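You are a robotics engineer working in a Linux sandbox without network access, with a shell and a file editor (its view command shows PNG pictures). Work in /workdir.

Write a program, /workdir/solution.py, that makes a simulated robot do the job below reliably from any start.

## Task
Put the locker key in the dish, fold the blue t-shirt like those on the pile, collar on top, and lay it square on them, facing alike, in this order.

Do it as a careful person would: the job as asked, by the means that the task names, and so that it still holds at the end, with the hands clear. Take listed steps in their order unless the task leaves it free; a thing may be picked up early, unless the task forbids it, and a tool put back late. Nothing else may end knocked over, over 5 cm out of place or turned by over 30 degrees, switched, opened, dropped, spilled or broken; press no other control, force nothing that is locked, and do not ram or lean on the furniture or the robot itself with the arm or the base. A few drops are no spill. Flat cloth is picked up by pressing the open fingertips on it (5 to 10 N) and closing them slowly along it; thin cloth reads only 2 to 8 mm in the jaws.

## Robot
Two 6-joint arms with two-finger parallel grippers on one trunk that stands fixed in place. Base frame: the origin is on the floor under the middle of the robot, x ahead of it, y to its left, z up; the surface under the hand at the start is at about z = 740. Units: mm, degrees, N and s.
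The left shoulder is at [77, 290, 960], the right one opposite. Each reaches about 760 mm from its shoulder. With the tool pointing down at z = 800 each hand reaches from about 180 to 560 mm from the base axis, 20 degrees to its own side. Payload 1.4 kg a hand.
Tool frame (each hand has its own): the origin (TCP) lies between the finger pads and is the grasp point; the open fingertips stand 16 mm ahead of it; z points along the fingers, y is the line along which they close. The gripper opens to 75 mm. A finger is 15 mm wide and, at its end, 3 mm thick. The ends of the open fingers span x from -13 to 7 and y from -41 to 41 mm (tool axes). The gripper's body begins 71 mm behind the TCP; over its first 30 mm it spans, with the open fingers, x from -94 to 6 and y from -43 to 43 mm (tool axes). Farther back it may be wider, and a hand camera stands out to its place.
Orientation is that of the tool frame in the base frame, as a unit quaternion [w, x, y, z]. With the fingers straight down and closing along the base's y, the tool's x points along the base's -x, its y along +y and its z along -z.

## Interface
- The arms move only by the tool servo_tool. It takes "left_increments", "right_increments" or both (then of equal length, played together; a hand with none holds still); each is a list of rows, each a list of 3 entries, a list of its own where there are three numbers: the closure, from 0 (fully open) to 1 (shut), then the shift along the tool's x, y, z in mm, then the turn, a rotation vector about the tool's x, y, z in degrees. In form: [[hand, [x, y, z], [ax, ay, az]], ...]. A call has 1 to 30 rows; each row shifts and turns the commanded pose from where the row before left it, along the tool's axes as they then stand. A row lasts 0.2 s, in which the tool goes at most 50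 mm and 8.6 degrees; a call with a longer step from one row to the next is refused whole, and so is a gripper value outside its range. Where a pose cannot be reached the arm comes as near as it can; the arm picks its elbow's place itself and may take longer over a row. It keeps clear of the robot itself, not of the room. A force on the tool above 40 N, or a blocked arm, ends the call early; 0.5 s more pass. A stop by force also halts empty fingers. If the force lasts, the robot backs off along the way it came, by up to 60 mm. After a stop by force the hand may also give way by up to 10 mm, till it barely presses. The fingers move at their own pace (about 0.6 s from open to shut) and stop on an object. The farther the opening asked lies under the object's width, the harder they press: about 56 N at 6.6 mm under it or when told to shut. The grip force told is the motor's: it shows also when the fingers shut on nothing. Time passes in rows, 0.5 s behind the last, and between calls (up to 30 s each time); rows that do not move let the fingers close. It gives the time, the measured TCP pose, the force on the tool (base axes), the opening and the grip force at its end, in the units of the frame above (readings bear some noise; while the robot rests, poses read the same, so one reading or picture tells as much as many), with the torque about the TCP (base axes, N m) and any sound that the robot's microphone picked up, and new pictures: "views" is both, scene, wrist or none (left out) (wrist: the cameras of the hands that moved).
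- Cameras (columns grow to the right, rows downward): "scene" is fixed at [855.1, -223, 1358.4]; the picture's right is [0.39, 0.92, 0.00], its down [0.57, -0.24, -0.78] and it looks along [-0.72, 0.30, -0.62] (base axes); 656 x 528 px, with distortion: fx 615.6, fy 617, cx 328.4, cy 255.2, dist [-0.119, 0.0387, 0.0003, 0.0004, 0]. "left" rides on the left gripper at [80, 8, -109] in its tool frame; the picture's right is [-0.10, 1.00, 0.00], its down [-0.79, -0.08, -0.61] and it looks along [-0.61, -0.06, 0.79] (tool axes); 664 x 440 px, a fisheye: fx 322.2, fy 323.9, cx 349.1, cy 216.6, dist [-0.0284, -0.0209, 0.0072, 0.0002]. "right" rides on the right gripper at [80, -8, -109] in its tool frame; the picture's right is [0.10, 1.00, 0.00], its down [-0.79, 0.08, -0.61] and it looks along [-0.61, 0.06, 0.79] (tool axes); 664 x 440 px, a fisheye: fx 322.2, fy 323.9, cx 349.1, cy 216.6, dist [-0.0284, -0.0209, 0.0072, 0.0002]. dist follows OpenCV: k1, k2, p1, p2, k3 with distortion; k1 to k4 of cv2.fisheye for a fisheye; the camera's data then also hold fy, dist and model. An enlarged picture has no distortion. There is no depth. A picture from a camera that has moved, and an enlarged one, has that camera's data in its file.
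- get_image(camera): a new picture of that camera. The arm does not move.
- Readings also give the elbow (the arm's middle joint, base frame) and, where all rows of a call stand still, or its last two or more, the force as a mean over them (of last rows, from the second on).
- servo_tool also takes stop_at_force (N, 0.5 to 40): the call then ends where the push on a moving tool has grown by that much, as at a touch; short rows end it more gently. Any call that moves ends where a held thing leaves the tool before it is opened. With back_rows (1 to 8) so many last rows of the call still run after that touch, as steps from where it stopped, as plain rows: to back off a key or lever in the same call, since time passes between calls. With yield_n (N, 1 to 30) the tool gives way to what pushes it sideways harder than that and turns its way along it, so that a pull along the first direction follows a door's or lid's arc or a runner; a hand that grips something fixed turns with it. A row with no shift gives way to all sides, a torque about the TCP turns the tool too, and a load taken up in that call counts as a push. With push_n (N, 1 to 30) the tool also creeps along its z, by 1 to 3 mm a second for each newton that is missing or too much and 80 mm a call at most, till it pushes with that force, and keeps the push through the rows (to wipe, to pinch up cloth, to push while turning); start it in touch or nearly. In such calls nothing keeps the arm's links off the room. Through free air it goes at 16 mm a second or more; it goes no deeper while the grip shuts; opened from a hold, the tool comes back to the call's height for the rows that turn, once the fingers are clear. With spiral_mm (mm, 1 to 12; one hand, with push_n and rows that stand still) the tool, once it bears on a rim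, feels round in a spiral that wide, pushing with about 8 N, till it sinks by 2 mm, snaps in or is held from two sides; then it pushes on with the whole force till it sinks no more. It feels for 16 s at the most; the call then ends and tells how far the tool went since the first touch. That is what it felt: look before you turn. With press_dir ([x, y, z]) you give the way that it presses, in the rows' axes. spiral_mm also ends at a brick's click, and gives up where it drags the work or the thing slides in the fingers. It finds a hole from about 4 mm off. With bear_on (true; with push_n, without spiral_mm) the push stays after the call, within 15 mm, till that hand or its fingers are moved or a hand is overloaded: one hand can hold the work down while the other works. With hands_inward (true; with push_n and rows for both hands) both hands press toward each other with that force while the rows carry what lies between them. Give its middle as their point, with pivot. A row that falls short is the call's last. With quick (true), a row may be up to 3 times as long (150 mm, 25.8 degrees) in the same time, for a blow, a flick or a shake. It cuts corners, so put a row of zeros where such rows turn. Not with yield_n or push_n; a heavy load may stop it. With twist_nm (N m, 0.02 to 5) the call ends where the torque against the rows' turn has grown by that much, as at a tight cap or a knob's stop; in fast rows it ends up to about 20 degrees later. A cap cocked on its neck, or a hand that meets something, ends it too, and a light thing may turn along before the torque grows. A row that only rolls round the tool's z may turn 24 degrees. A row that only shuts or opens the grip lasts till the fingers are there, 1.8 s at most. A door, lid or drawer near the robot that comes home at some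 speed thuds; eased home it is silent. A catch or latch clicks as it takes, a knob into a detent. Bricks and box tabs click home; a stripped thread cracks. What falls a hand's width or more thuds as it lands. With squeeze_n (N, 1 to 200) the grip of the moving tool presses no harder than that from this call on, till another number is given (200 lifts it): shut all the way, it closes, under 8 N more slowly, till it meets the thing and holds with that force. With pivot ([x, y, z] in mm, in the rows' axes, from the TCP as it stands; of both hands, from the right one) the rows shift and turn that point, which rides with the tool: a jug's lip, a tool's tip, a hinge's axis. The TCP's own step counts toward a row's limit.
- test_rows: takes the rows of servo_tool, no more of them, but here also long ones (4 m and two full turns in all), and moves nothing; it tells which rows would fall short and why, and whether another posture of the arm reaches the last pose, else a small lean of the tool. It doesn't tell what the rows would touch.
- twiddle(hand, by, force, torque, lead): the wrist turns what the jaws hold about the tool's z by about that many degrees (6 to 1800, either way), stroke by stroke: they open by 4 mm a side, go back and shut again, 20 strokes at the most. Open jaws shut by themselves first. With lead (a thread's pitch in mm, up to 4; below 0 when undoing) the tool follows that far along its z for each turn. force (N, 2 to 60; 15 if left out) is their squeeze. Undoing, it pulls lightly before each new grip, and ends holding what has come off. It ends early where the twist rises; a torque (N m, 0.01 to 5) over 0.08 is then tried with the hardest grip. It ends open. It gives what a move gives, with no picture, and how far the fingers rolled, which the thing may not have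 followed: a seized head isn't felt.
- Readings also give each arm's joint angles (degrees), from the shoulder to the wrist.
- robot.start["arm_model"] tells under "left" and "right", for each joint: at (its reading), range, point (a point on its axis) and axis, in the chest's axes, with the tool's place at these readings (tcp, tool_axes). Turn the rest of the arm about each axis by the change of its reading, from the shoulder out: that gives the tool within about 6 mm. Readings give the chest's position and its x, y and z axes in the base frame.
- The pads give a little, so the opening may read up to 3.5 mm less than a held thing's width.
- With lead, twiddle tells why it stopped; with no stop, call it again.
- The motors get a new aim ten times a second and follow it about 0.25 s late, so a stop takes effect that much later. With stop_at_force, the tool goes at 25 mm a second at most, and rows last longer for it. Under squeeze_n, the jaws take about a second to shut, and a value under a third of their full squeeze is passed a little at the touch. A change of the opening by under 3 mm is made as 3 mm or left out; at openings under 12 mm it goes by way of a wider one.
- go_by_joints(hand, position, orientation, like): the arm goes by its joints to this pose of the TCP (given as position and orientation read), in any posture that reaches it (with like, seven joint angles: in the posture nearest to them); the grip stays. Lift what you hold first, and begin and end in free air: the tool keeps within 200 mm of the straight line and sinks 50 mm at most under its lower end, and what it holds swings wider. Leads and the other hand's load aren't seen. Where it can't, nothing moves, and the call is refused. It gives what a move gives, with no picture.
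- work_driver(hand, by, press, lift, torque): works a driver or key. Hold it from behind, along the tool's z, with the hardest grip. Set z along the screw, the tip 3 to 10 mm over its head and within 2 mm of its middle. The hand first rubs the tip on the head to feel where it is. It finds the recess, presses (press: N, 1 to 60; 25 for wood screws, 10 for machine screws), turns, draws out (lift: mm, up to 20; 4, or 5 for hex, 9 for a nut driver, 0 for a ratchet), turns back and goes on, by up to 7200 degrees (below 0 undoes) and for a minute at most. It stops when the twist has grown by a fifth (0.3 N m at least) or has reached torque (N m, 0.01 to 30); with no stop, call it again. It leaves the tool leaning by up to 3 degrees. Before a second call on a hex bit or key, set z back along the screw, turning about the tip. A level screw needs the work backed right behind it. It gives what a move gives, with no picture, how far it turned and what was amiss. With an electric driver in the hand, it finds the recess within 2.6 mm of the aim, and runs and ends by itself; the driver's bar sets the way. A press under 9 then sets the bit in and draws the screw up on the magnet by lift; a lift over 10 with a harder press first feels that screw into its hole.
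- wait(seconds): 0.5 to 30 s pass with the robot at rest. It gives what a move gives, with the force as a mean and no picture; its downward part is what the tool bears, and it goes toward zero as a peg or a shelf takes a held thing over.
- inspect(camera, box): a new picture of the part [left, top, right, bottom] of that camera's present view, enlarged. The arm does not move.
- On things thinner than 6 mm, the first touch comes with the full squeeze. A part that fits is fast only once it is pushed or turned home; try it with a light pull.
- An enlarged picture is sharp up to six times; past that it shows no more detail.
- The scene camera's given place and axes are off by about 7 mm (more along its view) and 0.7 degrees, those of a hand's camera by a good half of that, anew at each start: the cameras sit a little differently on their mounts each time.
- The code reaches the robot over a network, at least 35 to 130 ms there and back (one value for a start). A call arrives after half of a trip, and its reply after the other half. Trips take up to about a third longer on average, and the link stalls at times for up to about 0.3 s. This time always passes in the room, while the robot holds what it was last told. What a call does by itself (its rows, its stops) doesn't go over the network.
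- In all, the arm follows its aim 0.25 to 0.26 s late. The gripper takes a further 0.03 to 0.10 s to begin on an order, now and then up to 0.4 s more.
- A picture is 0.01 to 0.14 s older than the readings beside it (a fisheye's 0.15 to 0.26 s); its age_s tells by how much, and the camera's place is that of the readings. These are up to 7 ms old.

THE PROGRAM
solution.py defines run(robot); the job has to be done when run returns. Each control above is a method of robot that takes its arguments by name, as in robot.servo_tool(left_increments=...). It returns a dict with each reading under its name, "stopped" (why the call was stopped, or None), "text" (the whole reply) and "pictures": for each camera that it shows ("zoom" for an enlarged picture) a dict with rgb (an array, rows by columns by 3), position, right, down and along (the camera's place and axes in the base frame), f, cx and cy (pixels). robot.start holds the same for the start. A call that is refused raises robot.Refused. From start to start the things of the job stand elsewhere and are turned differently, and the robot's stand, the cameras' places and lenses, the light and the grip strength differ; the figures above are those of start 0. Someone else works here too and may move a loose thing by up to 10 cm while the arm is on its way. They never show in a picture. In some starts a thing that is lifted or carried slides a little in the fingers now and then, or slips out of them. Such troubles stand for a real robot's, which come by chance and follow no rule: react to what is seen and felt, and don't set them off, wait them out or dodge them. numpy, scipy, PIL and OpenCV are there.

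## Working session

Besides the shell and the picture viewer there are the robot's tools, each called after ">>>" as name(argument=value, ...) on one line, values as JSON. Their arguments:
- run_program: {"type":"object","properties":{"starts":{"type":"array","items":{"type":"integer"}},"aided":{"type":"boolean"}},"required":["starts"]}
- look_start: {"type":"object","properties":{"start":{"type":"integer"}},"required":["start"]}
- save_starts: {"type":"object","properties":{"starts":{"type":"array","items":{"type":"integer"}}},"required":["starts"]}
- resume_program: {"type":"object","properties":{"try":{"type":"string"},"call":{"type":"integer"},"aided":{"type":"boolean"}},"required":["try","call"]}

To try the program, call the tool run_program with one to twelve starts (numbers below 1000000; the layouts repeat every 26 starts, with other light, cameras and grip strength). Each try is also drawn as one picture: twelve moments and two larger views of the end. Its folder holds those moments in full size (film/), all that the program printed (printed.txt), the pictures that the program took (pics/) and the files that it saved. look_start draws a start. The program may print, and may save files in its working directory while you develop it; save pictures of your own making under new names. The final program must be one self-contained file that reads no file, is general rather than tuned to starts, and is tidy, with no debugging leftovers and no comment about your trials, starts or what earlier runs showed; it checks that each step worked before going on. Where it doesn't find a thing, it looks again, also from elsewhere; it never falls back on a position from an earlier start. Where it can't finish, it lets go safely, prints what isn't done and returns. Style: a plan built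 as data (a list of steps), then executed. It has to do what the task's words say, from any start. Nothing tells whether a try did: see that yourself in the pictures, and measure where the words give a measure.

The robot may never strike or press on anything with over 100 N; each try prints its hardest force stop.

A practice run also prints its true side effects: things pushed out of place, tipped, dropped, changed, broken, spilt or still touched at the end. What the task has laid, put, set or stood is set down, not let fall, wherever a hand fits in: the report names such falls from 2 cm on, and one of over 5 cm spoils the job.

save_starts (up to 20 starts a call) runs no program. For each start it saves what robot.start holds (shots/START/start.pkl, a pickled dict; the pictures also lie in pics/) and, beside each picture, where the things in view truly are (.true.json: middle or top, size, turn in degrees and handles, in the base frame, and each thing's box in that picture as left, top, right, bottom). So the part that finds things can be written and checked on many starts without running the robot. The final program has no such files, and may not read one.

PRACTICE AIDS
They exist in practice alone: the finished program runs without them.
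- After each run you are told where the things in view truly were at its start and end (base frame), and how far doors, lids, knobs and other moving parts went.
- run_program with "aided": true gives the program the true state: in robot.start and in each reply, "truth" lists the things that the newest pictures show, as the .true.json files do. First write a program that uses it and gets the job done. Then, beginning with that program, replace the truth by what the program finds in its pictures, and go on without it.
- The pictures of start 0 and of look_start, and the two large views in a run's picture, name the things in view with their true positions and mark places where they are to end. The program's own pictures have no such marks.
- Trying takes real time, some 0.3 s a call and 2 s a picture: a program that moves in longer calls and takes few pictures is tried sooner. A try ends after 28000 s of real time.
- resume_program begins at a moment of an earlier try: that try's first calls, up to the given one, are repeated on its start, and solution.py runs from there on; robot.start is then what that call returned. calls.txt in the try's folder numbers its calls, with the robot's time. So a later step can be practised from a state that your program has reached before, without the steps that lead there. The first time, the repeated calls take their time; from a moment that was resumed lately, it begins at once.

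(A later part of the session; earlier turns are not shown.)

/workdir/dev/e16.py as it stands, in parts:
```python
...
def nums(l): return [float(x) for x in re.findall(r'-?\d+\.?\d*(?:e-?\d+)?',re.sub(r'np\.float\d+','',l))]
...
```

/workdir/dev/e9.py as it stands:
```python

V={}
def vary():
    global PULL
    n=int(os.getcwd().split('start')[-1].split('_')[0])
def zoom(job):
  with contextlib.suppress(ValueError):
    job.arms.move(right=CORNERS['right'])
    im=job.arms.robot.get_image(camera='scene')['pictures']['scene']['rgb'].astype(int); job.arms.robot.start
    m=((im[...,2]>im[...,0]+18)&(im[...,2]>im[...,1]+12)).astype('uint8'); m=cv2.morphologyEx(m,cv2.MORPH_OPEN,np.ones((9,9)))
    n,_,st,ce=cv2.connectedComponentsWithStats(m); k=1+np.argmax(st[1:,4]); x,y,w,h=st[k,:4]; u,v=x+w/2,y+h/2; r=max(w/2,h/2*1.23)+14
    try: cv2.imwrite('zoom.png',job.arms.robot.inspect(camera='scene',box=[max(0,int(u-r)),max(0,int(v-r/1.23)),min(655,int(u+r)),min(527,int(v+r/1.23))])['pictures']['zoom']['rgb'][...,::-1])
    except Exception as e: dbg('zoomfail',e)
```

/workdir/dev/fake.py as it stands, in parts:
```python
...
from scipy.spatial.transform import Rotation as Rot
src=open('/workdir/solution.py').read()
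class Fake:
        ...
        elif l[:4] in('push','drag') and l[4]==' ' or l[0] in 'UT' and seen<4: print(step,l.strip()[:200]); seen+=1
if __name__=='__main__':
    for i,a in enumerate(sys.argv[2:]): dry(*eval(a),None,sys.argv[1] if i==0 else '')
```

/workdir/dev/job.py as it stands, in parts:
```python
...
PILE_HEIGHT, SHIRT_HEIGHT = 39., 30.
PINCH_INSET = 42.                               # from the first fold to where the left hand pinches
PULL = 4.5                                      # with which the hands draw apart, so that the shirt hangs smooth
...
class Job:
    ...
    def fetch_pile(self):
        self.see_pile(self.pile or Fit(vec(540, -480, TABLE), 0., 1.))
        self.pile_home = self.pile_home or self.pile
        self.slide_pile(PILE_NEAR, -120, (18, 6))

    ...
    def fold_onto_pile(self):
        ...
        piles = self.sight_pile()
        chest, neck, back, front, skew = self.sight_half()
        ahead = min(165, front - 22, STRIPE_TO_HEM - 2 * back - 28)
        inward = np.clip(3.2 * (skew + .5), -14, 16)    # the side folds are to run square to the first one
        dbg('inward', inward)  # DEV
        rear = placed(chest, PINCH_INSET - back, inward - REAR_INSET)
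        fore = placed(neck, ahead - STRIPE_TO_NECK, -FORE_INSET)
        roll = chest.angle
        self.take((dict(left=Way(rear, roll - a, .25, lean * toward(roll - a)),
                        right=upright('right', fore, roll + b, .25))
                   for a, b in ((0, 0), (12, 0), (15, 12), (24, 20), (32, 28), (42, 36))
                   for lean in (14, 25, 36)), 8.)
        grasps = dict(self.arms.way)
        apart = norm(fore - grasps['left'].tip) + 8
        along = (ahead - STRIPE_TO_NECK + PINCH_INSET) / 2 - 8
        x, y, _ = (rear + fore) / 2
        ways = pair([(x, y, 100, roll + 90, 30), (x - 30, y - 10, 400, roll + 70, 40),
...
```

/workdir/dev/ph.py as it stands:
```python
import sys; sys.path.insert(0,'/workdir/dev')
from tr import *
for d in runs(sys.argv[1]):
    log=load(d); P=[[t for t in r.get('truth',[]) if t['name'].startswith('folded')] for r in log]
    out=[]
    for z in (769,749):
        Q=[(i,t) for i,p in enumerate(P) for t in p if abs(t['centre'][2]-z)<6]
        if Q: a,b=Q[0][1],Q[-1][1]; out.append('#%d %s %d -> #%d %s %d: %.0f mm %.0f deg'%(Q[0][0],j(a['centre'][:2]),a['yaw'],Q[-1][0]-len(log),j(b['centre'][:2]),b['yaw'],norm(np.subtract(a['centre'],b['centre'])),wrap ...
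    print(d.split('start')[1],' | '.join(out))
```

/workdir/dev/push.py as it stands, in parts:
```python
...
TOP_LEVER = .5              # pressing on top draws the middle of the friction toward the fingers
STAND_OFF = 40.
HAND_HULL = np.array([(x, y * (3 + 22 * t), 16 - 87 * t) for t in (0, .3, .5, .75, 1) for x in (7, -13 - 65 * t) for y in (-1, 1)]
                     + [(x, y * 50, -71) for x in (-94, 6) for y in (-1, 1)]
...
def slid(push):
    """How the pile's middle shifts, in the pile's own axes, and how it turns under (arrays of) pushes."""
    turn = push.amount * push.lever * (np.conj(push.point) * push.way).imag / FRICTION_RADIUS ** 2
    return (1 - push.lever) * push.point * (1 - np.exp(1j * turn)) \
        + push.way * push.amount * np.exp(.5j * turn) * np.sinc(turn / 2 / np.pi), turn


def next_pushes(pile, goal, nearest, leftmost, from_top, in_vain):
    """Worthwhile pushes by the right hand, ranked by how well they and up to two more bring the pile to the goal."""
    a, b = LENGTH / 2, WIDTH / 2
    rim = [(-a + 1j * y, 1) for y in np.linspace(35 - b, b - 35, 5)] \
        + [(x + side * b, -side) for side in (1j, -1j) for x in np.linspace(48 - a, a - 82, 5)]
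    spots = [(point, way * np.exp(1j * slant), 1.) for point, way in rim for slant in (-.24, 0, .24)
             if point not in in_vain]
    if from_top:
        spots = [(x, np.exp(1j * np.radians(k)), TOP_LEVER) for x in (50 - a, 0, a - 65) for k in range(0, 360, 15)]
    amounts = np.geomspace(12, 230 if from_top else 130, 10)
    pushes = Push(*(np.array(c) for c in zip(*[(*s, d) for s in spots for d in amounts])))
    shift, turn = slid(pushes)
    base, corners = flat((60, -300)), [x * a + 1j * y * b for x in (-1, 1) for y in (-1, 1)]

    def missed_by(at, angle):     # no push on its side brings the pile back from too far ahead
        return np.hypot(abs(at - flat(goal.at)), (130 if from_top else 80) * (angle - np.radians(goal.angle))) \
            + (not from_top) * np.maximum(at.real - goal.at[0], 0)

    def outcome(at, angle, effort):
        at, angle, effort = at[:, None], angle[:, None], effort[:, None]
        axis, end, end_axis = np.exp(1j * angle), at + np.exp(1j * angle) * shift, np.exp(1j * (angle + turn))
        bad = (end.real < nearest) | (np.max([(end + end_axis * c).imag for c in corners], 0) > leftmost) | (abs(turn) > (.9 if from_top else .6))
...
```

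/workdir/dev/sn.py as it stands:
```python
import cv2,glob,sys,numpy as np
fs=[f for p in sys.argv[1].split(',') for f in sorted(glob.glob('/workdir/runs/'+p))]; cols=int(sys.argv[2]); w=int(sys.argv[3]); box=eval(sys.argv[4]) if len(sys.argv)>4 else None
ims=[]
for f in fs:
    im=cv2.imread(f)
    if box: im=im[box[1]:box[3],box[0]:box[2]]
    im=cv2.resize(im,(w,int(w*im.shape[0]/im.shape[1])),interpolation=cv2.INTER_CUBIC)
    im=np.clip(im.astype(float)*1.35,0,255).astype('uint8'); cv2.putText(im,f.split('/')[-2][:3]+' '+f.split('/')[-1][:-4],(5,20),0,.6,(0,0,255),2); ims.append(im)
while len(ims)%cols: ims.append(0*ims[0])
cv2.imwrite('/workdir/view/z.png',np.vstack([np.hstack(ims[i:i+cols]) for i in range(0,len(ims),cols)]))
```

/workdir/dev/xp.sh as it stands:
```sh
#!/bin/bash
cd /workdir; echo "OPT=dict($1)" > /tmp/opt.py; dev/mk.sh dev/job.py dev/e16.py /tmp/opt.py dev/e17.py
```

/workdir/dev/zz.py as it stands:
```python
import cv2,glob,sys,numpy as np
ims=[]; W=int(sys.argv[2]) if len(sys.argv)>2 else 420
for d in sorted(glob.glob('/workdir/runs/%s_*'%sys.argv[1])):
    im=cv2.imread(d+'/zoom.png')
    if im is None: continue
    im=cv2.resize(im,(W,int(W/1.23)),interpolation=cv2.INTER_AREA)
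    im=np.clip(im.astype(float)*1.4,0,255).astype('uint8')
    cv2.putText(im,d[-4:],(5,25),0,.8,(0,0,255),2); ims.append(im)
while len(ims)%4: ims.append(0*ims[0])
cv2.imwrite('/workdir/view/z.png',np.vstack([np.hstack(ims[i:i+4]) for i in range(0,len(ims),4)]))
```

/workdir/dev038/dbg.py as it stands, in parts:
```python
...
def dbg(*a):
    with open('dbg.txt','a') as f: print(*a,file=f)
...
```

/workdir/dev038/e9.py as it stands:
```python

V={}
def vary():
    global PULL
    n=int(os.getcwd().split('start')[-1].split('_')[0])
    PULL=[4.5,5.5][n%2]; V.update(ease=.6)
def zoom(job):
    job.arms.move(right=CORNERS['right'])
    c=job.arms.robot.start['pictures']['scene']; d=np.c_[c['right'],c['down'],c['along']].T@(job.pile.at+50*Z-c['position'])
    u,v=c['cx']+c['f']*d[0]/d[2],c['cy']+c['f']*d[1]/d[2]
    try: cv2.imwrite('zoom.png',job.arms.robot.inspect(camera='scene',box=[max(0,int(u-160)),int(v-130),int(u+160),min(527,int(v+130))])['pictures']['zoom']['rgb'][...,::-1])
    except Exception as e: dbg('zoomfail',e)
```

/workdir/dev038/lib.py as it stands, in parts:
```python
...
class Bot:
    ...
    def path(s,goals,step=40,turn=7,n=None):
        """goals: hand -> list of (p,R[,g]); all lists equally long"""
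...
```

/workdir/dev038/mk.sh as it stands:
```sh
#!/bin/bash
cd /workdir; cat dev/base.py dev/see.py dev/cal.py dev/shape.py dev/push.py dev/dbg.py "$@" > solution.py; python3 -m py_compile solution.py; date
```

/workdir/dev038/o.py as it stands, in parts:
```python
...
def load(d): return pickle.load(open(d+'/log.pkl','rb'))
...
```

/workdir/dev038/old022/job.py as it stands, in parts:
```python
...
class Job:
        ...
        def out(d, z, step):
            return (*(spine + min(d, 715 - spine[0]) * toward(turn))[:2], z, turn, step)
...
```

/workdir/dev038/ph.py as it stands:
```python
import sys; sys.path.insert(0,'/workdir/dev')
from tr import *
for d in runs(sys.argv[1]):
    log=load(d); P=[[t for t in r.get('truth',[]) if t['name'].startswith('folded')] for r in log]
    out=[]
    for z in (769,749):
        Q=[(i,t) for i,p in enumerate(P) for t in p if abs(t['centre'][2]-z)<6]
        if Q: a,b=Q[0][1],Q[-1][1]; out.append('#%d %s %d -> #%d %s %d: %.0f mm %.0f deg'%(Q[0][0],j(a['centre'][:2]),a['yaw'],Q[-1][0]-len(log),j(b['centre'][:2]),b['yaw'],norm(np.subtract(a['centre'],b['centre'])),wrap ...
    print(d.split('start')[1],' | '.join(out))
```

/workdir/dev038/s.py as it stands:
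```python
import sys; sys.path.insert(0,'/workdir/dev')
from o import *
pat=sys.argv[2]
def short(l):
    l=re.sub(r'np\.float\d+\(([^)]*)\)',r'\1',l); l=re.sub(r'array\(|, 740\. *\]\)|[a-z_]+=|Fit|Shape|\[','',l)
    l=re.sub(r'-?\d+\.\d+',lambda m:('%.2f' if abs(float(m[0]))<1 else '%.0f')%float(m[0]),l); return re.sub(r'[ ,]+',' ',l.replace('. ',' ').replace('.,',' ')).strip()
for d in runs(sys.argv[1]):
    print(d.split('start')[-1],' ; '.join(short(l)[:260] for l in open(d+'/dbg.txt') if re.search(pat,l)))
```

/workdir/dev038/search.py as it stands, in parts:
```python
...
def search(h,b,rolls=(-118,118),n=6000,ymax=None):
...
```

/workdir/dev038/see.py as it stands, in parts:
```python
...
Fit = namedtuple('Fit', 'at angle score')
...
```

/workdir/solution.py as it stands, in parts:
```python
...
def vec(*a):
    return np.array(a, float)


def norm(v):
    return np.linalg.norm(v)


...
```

View /workdir/view/z.png

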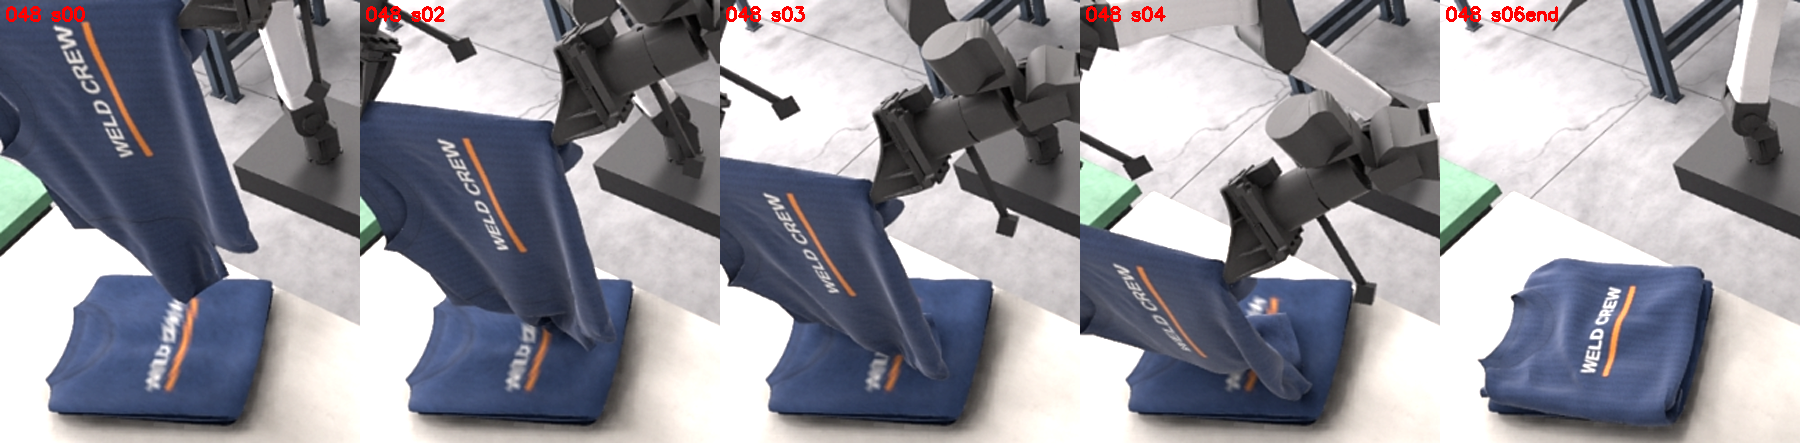

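```bash
cd /workdir && sed -i "s/left=Way(rear, roll - a, .25, lean/left=Way(rear, roll - a, V.get('rgrip', .25), lean/" dev/job.py && dev/xp.sh "rgrip=.52"
```

```text
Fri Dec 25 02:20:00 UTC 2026
```

>>> resume_program(try="038_start1260", call=67, aided=true)

```text
start 1260: the program ran to its end; ended at 253 s after 13 calls; force stops 0; side effects: crew pile was pushed out of place; picture: runs/049_start1260/film.png
truly, at the start (base frame, mm): locker key middle [392.0, -179.0, 748.0], turned 34.0 degrees; dish top [454.0, 433.0, 744.0], turned -121.0 degrees; blue t-shirt middle [517.0, 16.0, 755.0], its own corners (two of the hem, then the upper outer ends) [[698.0, 304.0, 742.0], [337.0, 276.0, 742.0], [422.0, 12.0, 741.0], [611.0, 31.0, 741.0]], the middle of its top edge [503.0, -71.0, 772.0], 39% lying open; folded blue t-shirt middle [514.0, -426.0, 769.0], turned -82.0 degrees; folded blue t-shirt middle [530.0, -423.0, 749.0], turned -84.0 degrees; dish middle [454.0, 433.0, 752.0], turned -121.0 degrees
truly, at the end (base frame, mm): locker key middle [454.0, 495.0, 752.0], turned 157.0 degrees; dish top [453.0, 490.0, 744.0], turned -122.0 degrees; blue t-shirt middle [507.0, -353.0, 792.0], its own corners (two of the hem, then the upper outer ends) [[584.0, -486.0, 781.0], [502.0, -485.0, 781.0], [570.0, -382.0, 798.0], [498.0, -392.0, 780.0]], the middle of its top edge [562.0, -515.0, 781.0], 29% lying open; folded blue t-shirt middle [500.0, -358.0, 769.0], turned -154.0 degrees; folded blue t-shirt middle [491.0, -373.0, 749.0], turned -156.0 degrees
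```

```bash
cd /workdir && dev/xp.sh "lay=[(-105,534,45,-6,-25),(-105,535,45,-6,-25),(-105,536,45,-6,-25),(-90,504,40,-6,-25),(0,345,35,-8,-30),(30,305,25,-9,35),(110,290,35,-10,25),(210,287,35,-10,18),(182,267,35,-9,14),(-6,182,30,-4,4),(-129,14,30,0,0)]"; for s in 1260 1274; do sed -n '/== pile_back/,/== dish_back/p' runs/047_start$s/dbg.txt | grep -E '^(push |at |STOP|TROUBLE)' | sed 's/array//g; s/np.float64//g; s/, 740\. *//g; s/\(\.[0-9]\)[0-9]*/\1/g; s/[][(),]/ /g; s/  */ /g' | cut -c1-60 | paste - - | head -12; echo; done
```

```text
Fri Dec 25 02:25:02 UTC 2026
push -176. -101. -14. 59. 3.1 70.4 4. -19.6 0. 	at 539.6 -403. 740. -35.8 504.1 -415.9 740. 7.7 
push -72. 136. -104. 59. -1.4 61.7 5.8 -3.9 0. 	at 514.9 -443.8 740. -18.3 504.1 -415.9 740. 7.7 
push 38. -136. 104. 59. 5.0 -109.0 18.4 9. 0. 	at 533.3 -376.6 740. -5.2 504.1 -415.9 740. 7.7 
push -72. 136. -104. 59. 6.3 81.2 -6.5 -18.9 0. 	at 537. -434.2 740. 13.6 504.1 -415.9 740. 7.7 
push -128. -136. 104. 45. -1.8 -72.0 5.8 -0.3 0. 	at 533.2 -383.1 740. -11.6 504.1 -415.9 740. 7.7 
push -72. 136. -104. 59. 4.3 81.6 -6. -12.6 0. 	at 526.6 -441.2 740. 8.3 504.1 -415.9 740. 7.7 
push -72. -136. 104. 59. -1.4 -80.8 8.5 -0.6 0. 	at 525. -377.2 740. -12.6 504.1 -415.9 740. 7.7 
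push -72. 136. -104. 59. 4.3 72.7 -6.2 -12.5 0. 	STOP the arm stopped: stopped in row 3 right hand : the forc
at 525.4 -380.5 740. -12.4 504.1 -415.9 740. 7.7 	push -128. 136. -104. 45. 6.2 81.3 -8.8 -17.9 0. 
at 529.3 -430.9 740. 13.8 504.1 -415.9 740. 7.7 	push -72. -136. 104. 59. -3.9 -69.7 11.3 -2.8 0. 
at 527. -363. 740. -8.6 504.1 -415.9 740. 7.7 	TROUBLE the pile does not come where it should
push -17. 136. -104. 77. 2.0 76.4 -1.1 -7.1 0. 	at 518.3 -433.5 740. 8.6 504.1 -415.9 740. 7.7 

push -176. -101. 0. 77. 2.7 64.6 10.4 -17.1 0. 	at 552.1 -403.3 740. -31.2 475. -540. 740. 5.0 
push -72. 136. -104. 45. -0.7 64.8 6.3 -4.4 0. 	at 534.2 -433.7 740. -16.7 475. -540. 740. 5.0 
push 38. 136. -90. 77. 4.2 78.8 14.2 -19.5 0. 	at 511. -500.6 740. -28.7 475. -540. 740. 5.0 
push -17. 136. -104. 100. 1.2 67.0 2.5 -7. 0. 	at 473.9 -578.6 740. -12.1 475. -540. 740. 5.0 
TROUBLE the pile does not come where it should	TROUBLE the pile does not come where it should
```

>>> resume_program(try="038_start1260", call=67, aided=true)

```text
start 1260: the program ran to its end; ended at 254 s after 13 calls; force stops 0; side effects: crew pile was pushed out of place; picture: runs/050_start1260/film.png
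truly, at the start (base frame, mm): locker key middle [392.0, -179.0, 748.0], turned 34.0 degrees; dish top [454.0, 433.0, 744.0], turned -121.0 degrees; blue t-shirt middle [517.0, 16.0, 755.0], its own corners (two of the hem, then the upper outer ends) [[698.0, 304.0, 742.0], [337.0, 276.0, 742.0], [422.0, 12.0, 741.0], [611.0, 31.0, 741.0]], the middle of its top edge [503.0, -71.0, 772.0], 39% lying open; folded blue t-shirt middle [514.0, -426.0, 769.0], turned -82.0 degrees; folded blue t-shirt middle [530.0, -423.0, 749.0], turned -84.0 degrees; dish middle [454.0, 433.0, 752.0], turned -121.0 degrees
truly, at the end (base frame, mm): locker key middle [454.0, 495.0, 752.0], turned 157.0 degrees; dish top [453.0, 490.0, 744.0], turned -122.0 degrees; blue t-shirt middle [495.0, -343.0, 791.0], its own corners (two of the hem, then the upper outer ends) [[583.0, -460.0, 781.0], [461.0, -493.0, 781.0], [543.0, -387.0, 785.0], [478.0, -348.0, 780.0]], the middle of its top edge [566.0, -501.0, 781.0], 29% lying open; folded blue t-shirt middle [500.0, -358.0, 769.0], turned -154.0 degrees; folded blue t-shirt middle [491.0, -373.0, 749.0], turned -156.0 degrees
```

```bash
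cd /workdir; for t in 049 050; do python3 dev/tr.py $t f; grep -hE '^(gaps|UNREACH)' runs/$t*/dbg.txt; done; python3 dev/sn.py '049*/s0*.png,050*/s0*.png' 4 360 '(0,0,260,320)'
```

```text
1260 laid -151,143 -176,-112 140,-148 173,122 | neck 168,-13,41 | top 37 hem 152,115
gaps [3.1, 7.7]
1260 laid -165,158 -170,-127 137,-145 154,124 | neck 157,-3,41 | top 44 hem 128,104
gaps [4.2, 7.7]
```

View /workdir/view/z.png

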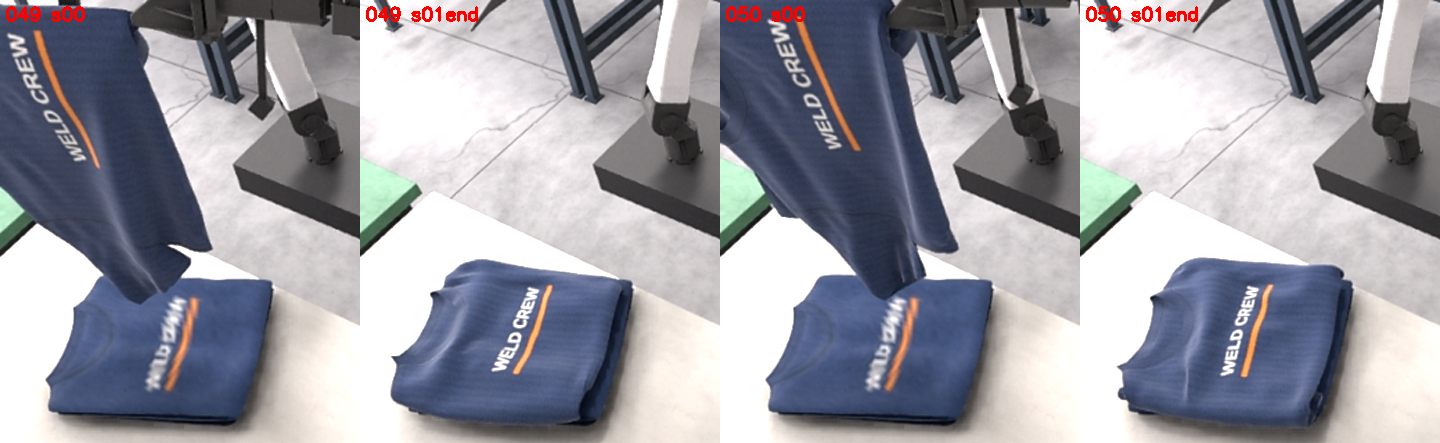

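```bash
cd /workdir && cat >> dev/pv.py <<'E'
print()
for side,n0 in (('rear',0),('left',-90),('right',90)):
    M=np.array([r[1:] for r in rows if r[0]==side]); amt,ex,dx,dy,dt,tu,px,wa=M.T; e=amt+ex; ok=e>3
    sl=np.radians(wa-n0); n=np.exp(1j*np.radians(n0)); lat=((dx+1j*dy)/n).imag
    A=np.c_[e*sl,tu,e,np.ones(len(e))][ok]
    for nm,y in (('lat',lat),('dturn',dt),('extra',ex)):
        c=np.linalg.lstsq(A,y[ok],rcond=None)[0]; print(side,ok.sum(),nm,'e*slant turn e 1',np.round(c,2).tolist(),'sd %.1f'%np.std(y[ok]-A@c))
import glob
H=[]
for d in sorted(glob.glob('/workdir/runs/0[34]*/dbg.txt')):
    t=open(d).read(); m=re.search(r'== fetch_pile.*?\npile .*?(Fit.*?)\n',t,re.S)
    if m: v=nums(m[1]); H.append((v[0]+48*np.cos(np.radians(v[3])),v[1]+48*np.sin(np.radians(v[3])),v[3]))
pickle.dump(H,open('/tmp/homes.pkl','wb')); print(len(H),np.min(H,0),np.max(H,0))
E
python3 dev/pv.py 035,036,037,038,047 | tail -11
```

```text
rear 58 lat e*slant turn e 1 [-0.06, 0.37, -0.02, 1.14] sd 3.5
rear 58 dturn e*slant turn e 1 [0.05, 0.01, 0.0, -1.53] sd 1.5
rear 58 extra e*slant turn e 1 [0.25, -0.21, 0.13, 0.49] sd 6.2
left 119 lat e*slant turn e 1 [-0.33, 0.2, 0.02, -0.16] sd 3.8
left 119 dturn e*slant turn e 1 [0.06, -0.07, 0.04, -0.51] sd 1.6
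left 119 extra e*slant turn e 1 [0.03, 0.21, -0.05, -5.56] sd 5.6
right 58 lat e*slant turn e 1 [-0.44, 0.11, -0.02, -0.69] sd 3.3
right 58 dturn e*slant turn e 1 [0.16, -0.02, 0.05, -1.26] sd 1.9
right 58 extra e*slant turn e 1 [0.11, 0.16, 0.05, 2.1] sd 5.0
57 [ 456.1 -576.1  -11.9] [ 615.8 -352.4   17. ]
```

```bash
cd /workdir && python3 - <<'E'
s=open('dev/push.py').read()
def rep(a,b):
    global s
    assert s.count(a)==1,(a,s.count(a)); s=s.replace(a,b)
rep("""    rim = [(-a + 1j * y, 1) for y in np.linspace(35 - b, b - 35, 5)] \\
        + [(x + side * b, -side) for side in (1j, -1j) for x in np.linspace(48 - a, a - 82, 5)]
    spots = [(point, way * np.exp(1j * slant), 1.) for point, way in rim for slant in (-.24, 0, .24)
             if point not in in_vain]
""","""    rim = [(-a + 1j * y, np.exp(1j * slant)) for y in np.linspace(35 - b, b - 35, 5) for slant in (-.35, 0, .35)] \\
        + [(x + side * b - 3j, -side) for side in (1j, -1j) for x in np.linspace(48 - a, a - 82, 7)]
    spots = [(point, way, 1.) for point, way in rim if point not in in_vain]
""")
rep("""    shift, turn = slid(pushes)
    base,""","""    shift, turn = slid(pushes)
    shift = shift + (not from_top) * 1j * pushes.way * turn * SWERVE
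    base,""")
rep("STAND_OFF = 40.\n","SWERVE = 14.                # mm for each radian by which a pile that turns rolls off the fingertips\nSTAND_OFF = 40.\n")
rep("np.geomspace(12, 230 if from_top else 130, 10)","np.geomspace(12, 230 if from_top else 130, 10 if from_top else 14)")
open('dev/push.py','w').write(s)
E
cat > /tmp/simp.py <<'E'
import sys,pickle; sys.path.insert(0,'/workdir')
src=open('/workdir/solution.py').read()
H=pickle.load(open('/tmp/homes.pkl','rb'))[::2]
def trial(edits,near=(502,-350,-62)):
    t=src
    for a,b in edits: assert a in t,a; t=t.replace(a,b)
    g={}; exec(t,g); globals().update({k:v for k,v in g.items() if k[0]!='_'})
    rng=np.random.default_rng(0); out=[]
    for gx,gy,ga in H:
        goal=Fit(vec(gx,gy,740),ga,1); pile=Fit(vec(near[0]-4+rng.normal()*7,near[1]+rng.normal()*7,740),near[2]+rng.normal()*3,1)
        for count in range(10):
            if max(norm(pile.at-goal.at)/15,abs(pile.angle-ga)/10)<1+.08*count: break
            ps=next_pushes(pile,goal,min(330,gx),0,False,[])
            if not ps: break
            p=ps[0]; rear=p.point.real<-170; left=p.point.imag>0
            p=p._replace(amount=max(1,p.amount+(0 if rear else -1 if left else 1)+rng.normal()*7)); sh,tu=slid(p)
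            sh+=1j*p.way*(tu*(21 if rear else 11 if left else 6)+rng.normal()*3.6); sh*=np.exp(1j*np.radians(pile.angle))
            pile=pile._replace(at=pile.at+vec(sh.real,sh.imag,0),angle=pile.angle+np.degrees(tu)+rng.normal()*2-1)
        out.append((count,*(pile.at-goal.at)[:2],pile.angle-ga,norm(pile.at-goal.at)))
    o=np.array(out); print(edits,'mean',o.mean(0),'max',abs(o).max(0),'n>25',(o[:,4]>25).sum(),flush=True)
if __name__=='__main__':
  for e in eval(sys.argv[1]): trial(e)
E
dev/mk.sh dev/job.py dev/e9.py && time python3 /tmp/simp.py "[[],[('.1 * miss','.25 * miss')],[('if best[k] < idle]','if best[k] < idle + 8]')],[('else 80)','else 60)')]]"
```

```text
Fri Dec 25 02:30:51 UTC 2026
[] mean [ 3.4  1.2  0.5 -4.3  8.7] max [ 5.  15.8 17.7 14.4 17.8] n>25 0
[('.1 * miss', '.25 * miss')] mean [ 3.2  1.5  0.3 -5.5  9.6] max [ 5.  23.5 16.4 18.7 24.5] n>25 0
[('if best[k] < idle]', 'if best[k] < idle + 8]')] mean [ 3.7  1.2 -0.5 -4.8  8.7] max [ 6.  15.8 18.  14.3 19.2] n>25 0
[('else 80)', 'else 60)')] mean [ 3.5  1.2 -1.1 -5.6  8.3] max [ 6.  10.4 16.1 19.5 16.3] n>25 0
real	0m20.939s
user	0m18.734s
sys	0m2.404s
```

```bash
cd /workdir && sed -i 's/if best\[k\] < idle\]/if best[k] < idle + 4]/' dev/push.py && sed -i "s/V.get('rgrip', .25)/.5/; s/^PINCH_INSET = 42\. /PINCH_INSET = 12. /" dev/job.py && python3 - <<'E'
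s=open('dev/e9.py').read()
s=s.replace("    global PULL\n","    global LAYING\n").replace("def zoom","""    if n in (1249,1263,1260,1258,1268,1274):
        LAYING=[(-100,534,45,-4,-15),(-100,535,45,-4,-15),(-100,536,45,-4,-15),(-85,504,40,-4,-15),(5,350,35,-5,-20),(40,312,25,-6,20),(205,287,35,-6,14),(180,267,35,-5,11),(-10,182,30,-1,4),(-135,14,30,2.5,0)]
    else:
        LAYING=[(-85,534,45,-4,8),(-85,535,45,-4,8),(-85,536,45,-4,8),(-65,504,40,-4,8),(55,369,35,-7,8),(208,287,35,-7,8),(180,267,35,-6,7),(-10,182,30,-1,3),(-135,14,30,2.5,0)]
def zoom""")
s=s.replace("x,y,w,h=st[k,:4]; u,v=x+w/2,y+h/2; r=max(w/2,h/2*1.23)+14","x,y,w,h=st[k,:4]; u,v=x+w/2,y+h/2; r=max(w/2,h/2*1.23)+25")
s=s.replace("im[...,2]>im[...,0]+18)&(im[...,2]>im[...,1]+12)","im[...,2]>im[...,0]*1.18+2)&(im[...,2]>im[...,1]*1.1+1)")
open('dev/e9.py','w').write(s)
E
grep -E "^laid " runs/047*/dbg.txt | cut -c14-70 | tr '\n' ';'; dev/mk.sh dev/job.py dev/e9.py
```

```text
t1249/dbg.txt:laid [-12.3  33.6  13.3   5. ];t1251/dbg.txt:laid [-14.6  16.8  17.9  -2.4];t1252/dbg.txt:laid [-12.   17.3  20.5   9.2];t1257/dbg.txt:laid [-12.3  46.   14.8   6.5];t1257/dbg.txt:laid [-11.9  42.6  13.2   7.1];t1258/dbg.txt:laid [-13.   16.5   0.3  13.3];t1260/dbg.txt:laid [-12.2   6.6   4.5  36. ];t1262/dbg.txt:laid [-13.2  15.5  -1.3  22.1];t1263/dbg.txt:laid [-13.9  20.4   6.1   9.9];t1268/dbg.txt:laid [-13.3  17.8  19.1  19.6];t1270/dbg.txt:laid [ -7.9  18.  -16.1  16. ];t1274/dbg.txt:laid [-13.4  17.1  -5.2  14.2];t1276/dbg.txt:laid [-13.8  27.3  15.5  27.1];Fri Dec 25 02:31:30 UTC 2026
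```

>>> run_program(starts=[1249,1257,1260,1270,1258,1262,1263,1268,1252,1251,1274,1276], aided=true)

```text
start 1249: the program ran to its end; ended at 354 s after 130 calls; force stops 0; side effects: none; picture: runs/051_start1249/film.png
truly, at the start (base frame, mm): locker key middle [396.0, -120.0, 748.0], turned 91.0 degrees; dish top [476.0, 432.0, 744.0], turned -119.0 degrees; blue t-shirt middle [567.0, 16.0, 755.0], its own corners (two of the hem, then the upper outer ends) [[748.0, 304.0, 742.0], [387.0, 276.0, 742.0], [472.0, 12.0, 741.0], [661.0, 31.0, 741.0]], the middle of its top edge [553.0, -71.0, 772.0], 39% lying open; dish middle [476.0, 432.0, 752.0], turned -119.0 degrees; folded blue t-shirt middle [557.0, -435.0, 769.0], turned -92.0 degrees; folded blue t-shirt middle [574.0, -445.0, 749.0], turned -94.0 degrees
truly, at the end (base frame, mm): locker key middle [464.0, 427.0, 752.0], turned -179.0 degrees; dish top [470.0, 436.0, 744.0], turned -119.0 degrees; blue t-shirt middle [554.0, -456.0, 792.0], its own corners (two of the hem, then the upper outer ends) [[667.0, -480.0, 781.0], [627.0, -548.0, 787.0], [587.0, -440.0, 788.0], [614.0, -516.0, 784.0]], the middle of its top edge [728.0, -488.0, 779.0], 28% lying open
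Done.

start 1257: the program ran to its end; ended at 383 s after 143 calls; force stops 0; side effects: none; picture: runs/051_start1257/film.png
truly, at the start (base frame, mm): locker key middle [435.0, -188.0, 748.0], turned 86.0 degrees; dish top [456.0, 374.0, 744.0], turned -128.0 degrees; blue t-shirt middle [567.0, 16.0, 755.0], its own corners (two of the hem, then the upper outer ends) [[748.0, 304.0, 742.0], [387.0, 276.0, 742.0], [472.0, 12.0, 741.0], [661.0, 31.0, 741.0]], the middle of its top edge [553.0, -71.0, 772.0], 39% lying open; dish middle [456.0, 374.0, 752.0], turned -128.0 degrees; folded blue t-shirt middle [566.0, -418.0, 769.0], turned -80.0 degrees; folded blue t-shirt middle [582.0, -414.0, 749.0], turned -83.0 degrees
truly, at the end (base frame, mm): locker key middle [447.0, 373.0, 752.0], turned 158.0 degrees; dish top [449.0, 378.0, 744.0], turned -126.0 degrees; blue t-shirt middle [544.0, -428.0, 792.0], its own corners (two of the hem, then the upper outer ends) [[642.0, -448.0, 782.0], [688.0, -517.0, 785.0], [574.0, -412.0, 789.0], [608.0, -458.0, 780.0]], the middle of its top edge [737.0, -408.0, 781.0], 30% lying open
Done.

start 1260: the program ran to its end; ended at 483 s after 187 calls; force stops 1, the hardest at 40 N; side effects: none; picture: runs/051_start1260/film.png
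truly, at the start (base frame, mm): locker key middle [392.0, -179.0, 748.0], turned 34.0 degrees; dish top [454.0, 433.0, 744.0], turned -121.0 degrees; blue t-shirt middle [517.0, 16.0, 755.0], its own corners (two of the hem, then the upper outer ends) [[698.0, 304.0, 742.0], [337.0, 276.0, 742.0], [422.0, 12.0, 741.0], [611.0, 31.0, 741.0]], the middle of its top edge [503.0, -71.0, 772.0], 39% lying open; folded blue t-shirt middle [514.0, -426.0, 769.0], turned -82.0 degrees; folded blue t-shirt middle [530.0, -423.0, 749.0], turned -84.0 degrees; dish middle [454.0, 433.0, 752.0], turned -121.0 degrees
truly, at the end (base frame, mm): locker key middle [451.0, 448.0, 752.0], turned 157.0 degrees; dish top [453.0, 444.0, 744.0], turned -123.0 degrees; blue t-shirt middle [512.0, -431.0, 792.0], its own corners (two of the hem, then the upper outer ends) [[671.0, -415.0, 781.0], [653.0, -491.0, 781.0], [553.0, -392.0, 795.0], [537.0, -471.0, 780.0]], the middle of its top edge [693.0, -430.0, 784.0], 28% lying open
Done.

start 1270: the program ran to its end; ended at 345 s after 130 calls; force stops 0; side effects: none; picture: runs/051_start1270/film.png
truly, at the start (base frame, mm): locker key middle [291.0, -192.0, 748.0], turned 66.0 degrees; dish top [380.0, 447.0, 744.0], turned -77.0 degrees; blue t-shirt middle [467.0, 16.0, 755.0], its own corners (two of the hem, then the upper outer ends) [[648.0, 304.0, 742.0], [287.0, 276.0, 742.0], [372.0, 12.0, 741.0], [561.0, 31.0, 741.0]], the middle of its top edge [453.0, -71.0, 772.0], 39% lying open; dish middle [380.0, 447.0, 752.0], turned -77.0 degrees
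truly, at the end (base frame, mm): locker key middle [381.0, 456.0, 752.0], turned 164.0 degrees; dish top [381.0, 456.0, 744.0], turned -78.0 degrees; blue t-shirt middle [474.0, -414.0, 793.0], its own corners (two of the hem, then the upper outer ends) [[645.0, -424.0, 781.0], [609.0, -503.0, 780.0], [506.0, -388.0, 798.0], [493.0, -424.0, 780.0]], the middle of its top edge [646.0, -439.0, 793.0], 28% lying open
Done.

start 1258: the program ran to its end; ended at 346 s after 130 calls; force stops 0; side effects: none; picture: runs/051_start1258/film.png
truly, at the start (base frame, mm): locker key middle [404.0, -329.0, 748.0], turned 101.0 degrees; dish top [443.0, 231.0, 744.0], turned -91.0 degrees; blue t-shirt middle [517.0, -134.0, 755.0], its own corners (two of the hem, then the upper outer ends) [[698.0, 154.0, 742.0], [337.0, 126.0, 742.0], [422.0, -138.0, 741.0], [611.0, -119.0, 741.0]], the middle of its top edge [503.0, -221.0, 772.0], 39% lying open; dish middle [443.0, 231.0, 752.0], turned -91.0 degrees
truly, at the end (base frame, mm): locker key middle [441.0, 242.0, 752.0], turned -146.0 degrees; dish top [445.0, 241.0, 744.0], turned -90.0 degrees; blue t-shirt middle [545.0, -581.0, 792.0], its own corners (two of the hem, then the upper outer ends) [[687.0, -622.0, 781.0], [660.0, -714.0, 780.0], [576.0, -553.0, 790.0], [579.0, -628.0, 785.0]], the middle of its top edge [722.0, -609.0, 783.0], 28% lying open
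Done.

start 1262: the program ran to its end; ended at 380 s after 141 calls; force stops 0; side effects: none; picture: runs/051_start1262/film.png
truly, at the start (base frame, mm): locker key middle [284.0, -292.0, 748.0], turned 101.0 degrees; dish top [279.0, 343.0, 744.0], turned -88.0 degrees; blue t-shirt middle [417.0, -84.0, 755.0], its own corners (two of the hem, then the upper outer ends) [[598.0, 204.0, 742.0], [237.0, 176.0, 742.0], [322.0, -88.0, 741.0], [511.0, -69.0, 741.0]], the middle of its top edge [403.0, -171.0, 772.0], 39% lying open; dish middle [279.0, 343.0, 752.0], turned -88.0 degrees
truly, at the end (base frame, mm): locker key middle [275.0, 353.0, 752.0], turned -174.0 degrees; dish top [280.0, 350.0, 744.0], turned -87.0 degrees; blue t-shirt middle [478.0, -546.0, 791.0], its own corners (two of the hem, then the upper outer ends) [[642.0, -528.0, 781.0], [595.0, -615.0, 781.0], [521.0, -525.0, 789.0], [513.0, -583.0, 785.0]], the middle of its top edge [644.0, -564.0, 783.0], 28% lying open
Done.

start 1263: the program ran to its end; ended at 403 s after 150 calls; force stops 0; side effects: none; picture: runs/051_start1263/film.png
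truly, at the start (base frame, mm): locker key middle [269.0, -183.0, 748.0], turned 41.0 degrees; dish top [319.0, 377.0, 744.0], turned -122.0 degrees; blue t-shirt middle [417.0, 16.0, 755.0], its own corners (two of the hem, then the upper outer ends) [[598.0, 304.0, 742.0], [237.0, 276.0, 742.0], [322.0, 12.0, 741.0], [511.0, 31.0, 741.0]], the middle of its top edge [403.0, -71.0, 772.0], 39% lying open; dish middle [319.0, 377.0, 752.0], turned -122.0 degrees
truly, at the end (base frame, mm): locker key middle [308.0, 377.0, 752.0], turned 150.0 degrees; dish top [317.0, 378.0, 744.0], turned -121.0 degrees; blue t-shirt middle [490.0, -436.0, 794.0], its own corners (two of the hem, then the upper outer ends) [[623.0, -429.0, 781.0], [607.0, -482.0, 781.0], [544.0, -409.0, 788.0], [536.0, -459.0, 780.0]], the middle of its top edge [670.0, -389.0, 781.0], 28% lying open
Done.

start 1268: the program ran to its end; ended at 361 s after 134 calls; force stops 0; side effects: none; picture: runs/051_start1268/film.png
truly, at the start (base frame, mm): locker key middle [343.0, -171.0, 748.0], turned 64.0 degrees; dish top [427.0, 377.0, 744.0], turned -120.0 degrees; blue t-shirt middle [517.0, 16.0, 755.0], its own corners (two of the hem, then the upper outer ends) [[698.0, 304.0, 742.0], [337.0, 276.0, 742.0], [422.0, 12.0, 741.0], [611.0, 31.0, 741.0]], the middle of its top edge [503.0, -71.0, 772.0], 39% lying open; dish middle [427.0, 377.0, 752.0], turned -120.0 degrees
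truly, at the end (base frame, mm): locker key middle [426.0, 394.0, 752.0], turned 147.0 degrees; dish top [425.0, 388.0, 744.0], turned -119.0 degrees; blue t-shirt middle [526.0, -446.0, 791.0], its own corners (two of the hem, then the upper outer ends) [[668.0, -431.0, 781.0], [654.0, -525.0, 781.0], [586.0, -433.0, 795.0], [546.0, -503.0, 782.0]], the middle of its top edge [702.0, -434.0, 781.0], 28% lying open
Done.

start 1252: the program ran to its end; ended at 350 s after 131 calls; force stops 0; side effects: none; picture: runs/051_start1252/film.png
truly, at the start (base frame, mm): locker key middle [389.0, -299.0, 748.0], turned 89.0 degrees; dish top [459.0, 266.0, 744.0], turned -112.0 degrees; blue t-shirt middle [517.0, -84.0, 755.0], its own corners (two of the hem, then the upper outer ends) [[698.0, 204.0, 742.0], [337.0, 176.0, 742.0], [422.0, -88.0, 741.0], [611.0, -69.0, 741.0]], the middle of its top edge [503.0, -171.0, 772.0], 39% lying open; dish middle [459.0, 266.0, 752.0], turned -112.0 degrees
truly, at the end (base frame, mm): locker key middle [462.0, 274.0, 752.0], turned 142.0 degrees; dish top [464.0, 272.0, 744.0], turned -111.0 degrees; blue t-shirt middle [531.0, -551.0, 792.0], its own corners (two of the hem, then the upper outer ends) [[689.0, -538.0, 781.0], [632.0, -631.0, 781.0], [586.0, -537.0, 787.0], [569.0, -571.0, 780.0]], the middle of its top edge [708.0, -560.0, 781.0], 29% lying open
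Done.

start 1251: the program ran to its end; ended at 381 s after 138 calls; force stops 0; side effects: none; picture: runs/051_start1251/film.png
truly, at the start (base frame, mm): locker key middle [339.0, -194.0, 748.0], turned 101.0 degrees; dish top [479.0, 390.0, 744.0], turned -88.0 degrees; blue t-shirt middle [467.0, 16.0, 755.0], its own corners (two of the hem, then the upper outer ends) [[648.0, 304.0, 742.0], [287.0, 276.0, 742.0], [372.0, 12.0, 741.0], [561.0, 31.0, 741.0]], the middle of its top edge [453.0, -71.0, 772.0], 39% lying open; dish middle [479.0, 390.0, 752.0], turned -88.0 degrees
truly, at the end (base frame, mm): locker key middle [478.0, 382.0, 752.0], turned 175.0 degrees; dish top [482.0, 391.0, 744.0], turned -87.0 degrees; blue t-shirt middle [527.0, -460.0, 793.0], its own corners (two of the hem, then the upper outer ends) [[661.0, -420.0, 781.0], [627.0, -529.0, 784.0], [573.0, -439.0, 790.0], [584.0, -492.0, 786.0]], the middle of its top edge [719.0, -431.0, 781.0], 29% lying open
Done.

start 1274: the program ran to its end; ended at 379 s after 133 calls; force stops 0; side effects: none; picture: runs/051_start1274/film.png
truly, at the start (base frame, mm): locker key middle [303.0, -184.0, 748.0], turned 86.0 degrees; dish top [340.0, 257.0, 744.0], turned -86.0 degrees; blue t-shirt middle [467.0, -84.0, 755.0], its own corners (two of the hem, then the upper outer ends) [[648.0, 204.0, 742.0], [287.0, 176.0, 742.0], [372.0, -88.0, 741.0], [561.0, -69.0, 741.0]], the middle of its top edge [453.0, -171.0, 772.0], 39% lying open; dish middle [340.0, 257.0, 752.0], turned -86.0 degrees
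truly, at the end (base frame, mm): locker key middle [327.0, 260.0, 752.0], turned 151.0 degrees; dish top [338.0, 263.0, 744.0], turned -87.0 degrees; blue t-shirt middle [482.0, -564.0, 793.0], its own corners (two of the hem, then the upper outer ends) [[615.0, -570.0, 781.0], [633.0, -616.0, 783.0], [513.0, -526.0, 799.0], [514.0, -598.0, 780.0]], the middle of its top edge [658.0, -547.0, 783.0], 27% lying open
Done.

start 1276: the program ran to its end; ended at 649 s after 272 calls; force stops 0; side effects: crew pile was pushed out of place; picture: runs/051_start1276/film.png
truly, at the start (base frame, mm): locker key middle [317.0, -45.0, 748.0], turned 85.0 degrees; dish top [401.0, 455.0, 744.0], turned -107.0 degrees; blue t-shirt middle [467.0, 66.0, 755.0], its own corners (two of the hem, then the upper outer ends) [[648.0, 354.0, 742.0], [287.0, 326.0, 742.0], [372.0, 62.0, 741.0], [561.0, 81.0, 741.0]], the middle of its top edge [453.0, -21.0, 772.0], 39% lying open; dish middle [401.0, 455.0, 752.0], turned -107.0 degrees
truly, at the end (base frame, mm): locker key middle [400.0, 459.0, 752.0], turned 169.0 degrees; dish top [400.0, 461.0, 744.0], turned -107.0 degrees; blue t-shirt middle [553.0, -374.0, 794.0], its own corners (two of the hem, then the upper outer ends) [[678.0, -424.0, 781.0], [606.0, -504.0, 791.0], [598.0, -361.0, 798.0], [615.0, -403.0, 780.0]], the middle of its top edge [722.0, -425.0, 779.0], 28% lying open
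Could not put the pile back: the pile does not come where it should.
Could not put the pile back: the pile does not come where it should.
Not done: put the pile back.
```

```bash
cd /workdir && python3 dev/s.py 051 'TROUBLE|STOP' | cut -c1-160 | grep -vE '^[0-9]+ $'; python3 dev/tr.py 051 f | grep -v laid0; python3 dev/ph.py 051 | sed -E 's/#[^:]*://g' | tr '\n' ';'; python3 dev/zz.py 051 400
```

```text
1260 STOP the arm stopped: stopped in row 3 (right hand): the force on the tool passed its limit at 40 N (the readings are from after the stop); the commanded p
1276 TROUBLE the pile does not come where it should ; TROUBLE the pile does not come where it should
1249 laid -164,108 -172,-150 146,-138 185,112 | neck 172,-31,42 | top 43 hem 113,79
1251 laid -170,110 -180,-137 147,-148 173,117 | neck 184,-7,41 | top 47 hem 127,74
1252 laid -157,127 -168,-132 142,-146 150,136 | neck 169,3,41 | top 49 hem 147,100
1257 laid -187,115 -179,-139 146,-138 168,119 | neck 175,-7,41 | top 44 hem 78,118
1258 laid -158,127 -169,-136 139,-143 170,109 | neck 169,-10,44 | top 41 hem 137,125
1260 laid -152,132 -174,-130 141,-142 171,107 | neck 173,-18,45 | top 41 hem 152,130
1262 laid -166,125 -159,-138 150,-147 164,127 | neck 157,-5,43 | top 48 hem 150,114
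1263 laid -161,116 -172,-143 142,-147 167,106 | neck 176,-6,41 | top 45 hem 122,95
1268 laid -169,116 -170,-138 143,-148 148,120 | neck 160,-13,41 | top 51 hem 127,107
1270 laid -146,135 -177,-127 126,-149 175,105 | neck 163,-11,54 | top 44 hem 162,132
1274 laid -165,111 -170,-132 138,-153 181,101 | neck 173,-15,43 | top 40 hem 128,140
1276 laid -152,110 -165,-126 140,-146 175,125 | neck 177,-11,41 | top 43 hem 138,85
1249  6 mm -6 deg |  18 mm -12 deg;1251  13 mm -7 deg |  14 mm -11 deg;1252  17 mm -14 deg |  41 mm -18 deg;1257  11 mm -8 deg |  24 mm -11 deg;1258  22 mm -2 deg |  56 mm -10 deg;1260  10 mm -6 deg |  4 mm -9 deg;1262  12 mm 3 deg |  17 mm -1 deg;1263  16 mm -7 deg |  13 mm -13 deg;1268  15 mm -8 deg |  26 mm -13 deg;1270  11 mm -1 deg |  9 mm -3 deg;1274  7 mm 0 deg |  14 mm -3 deg;1276  71 mm -16 deg |  72 mm -16 deg;
```

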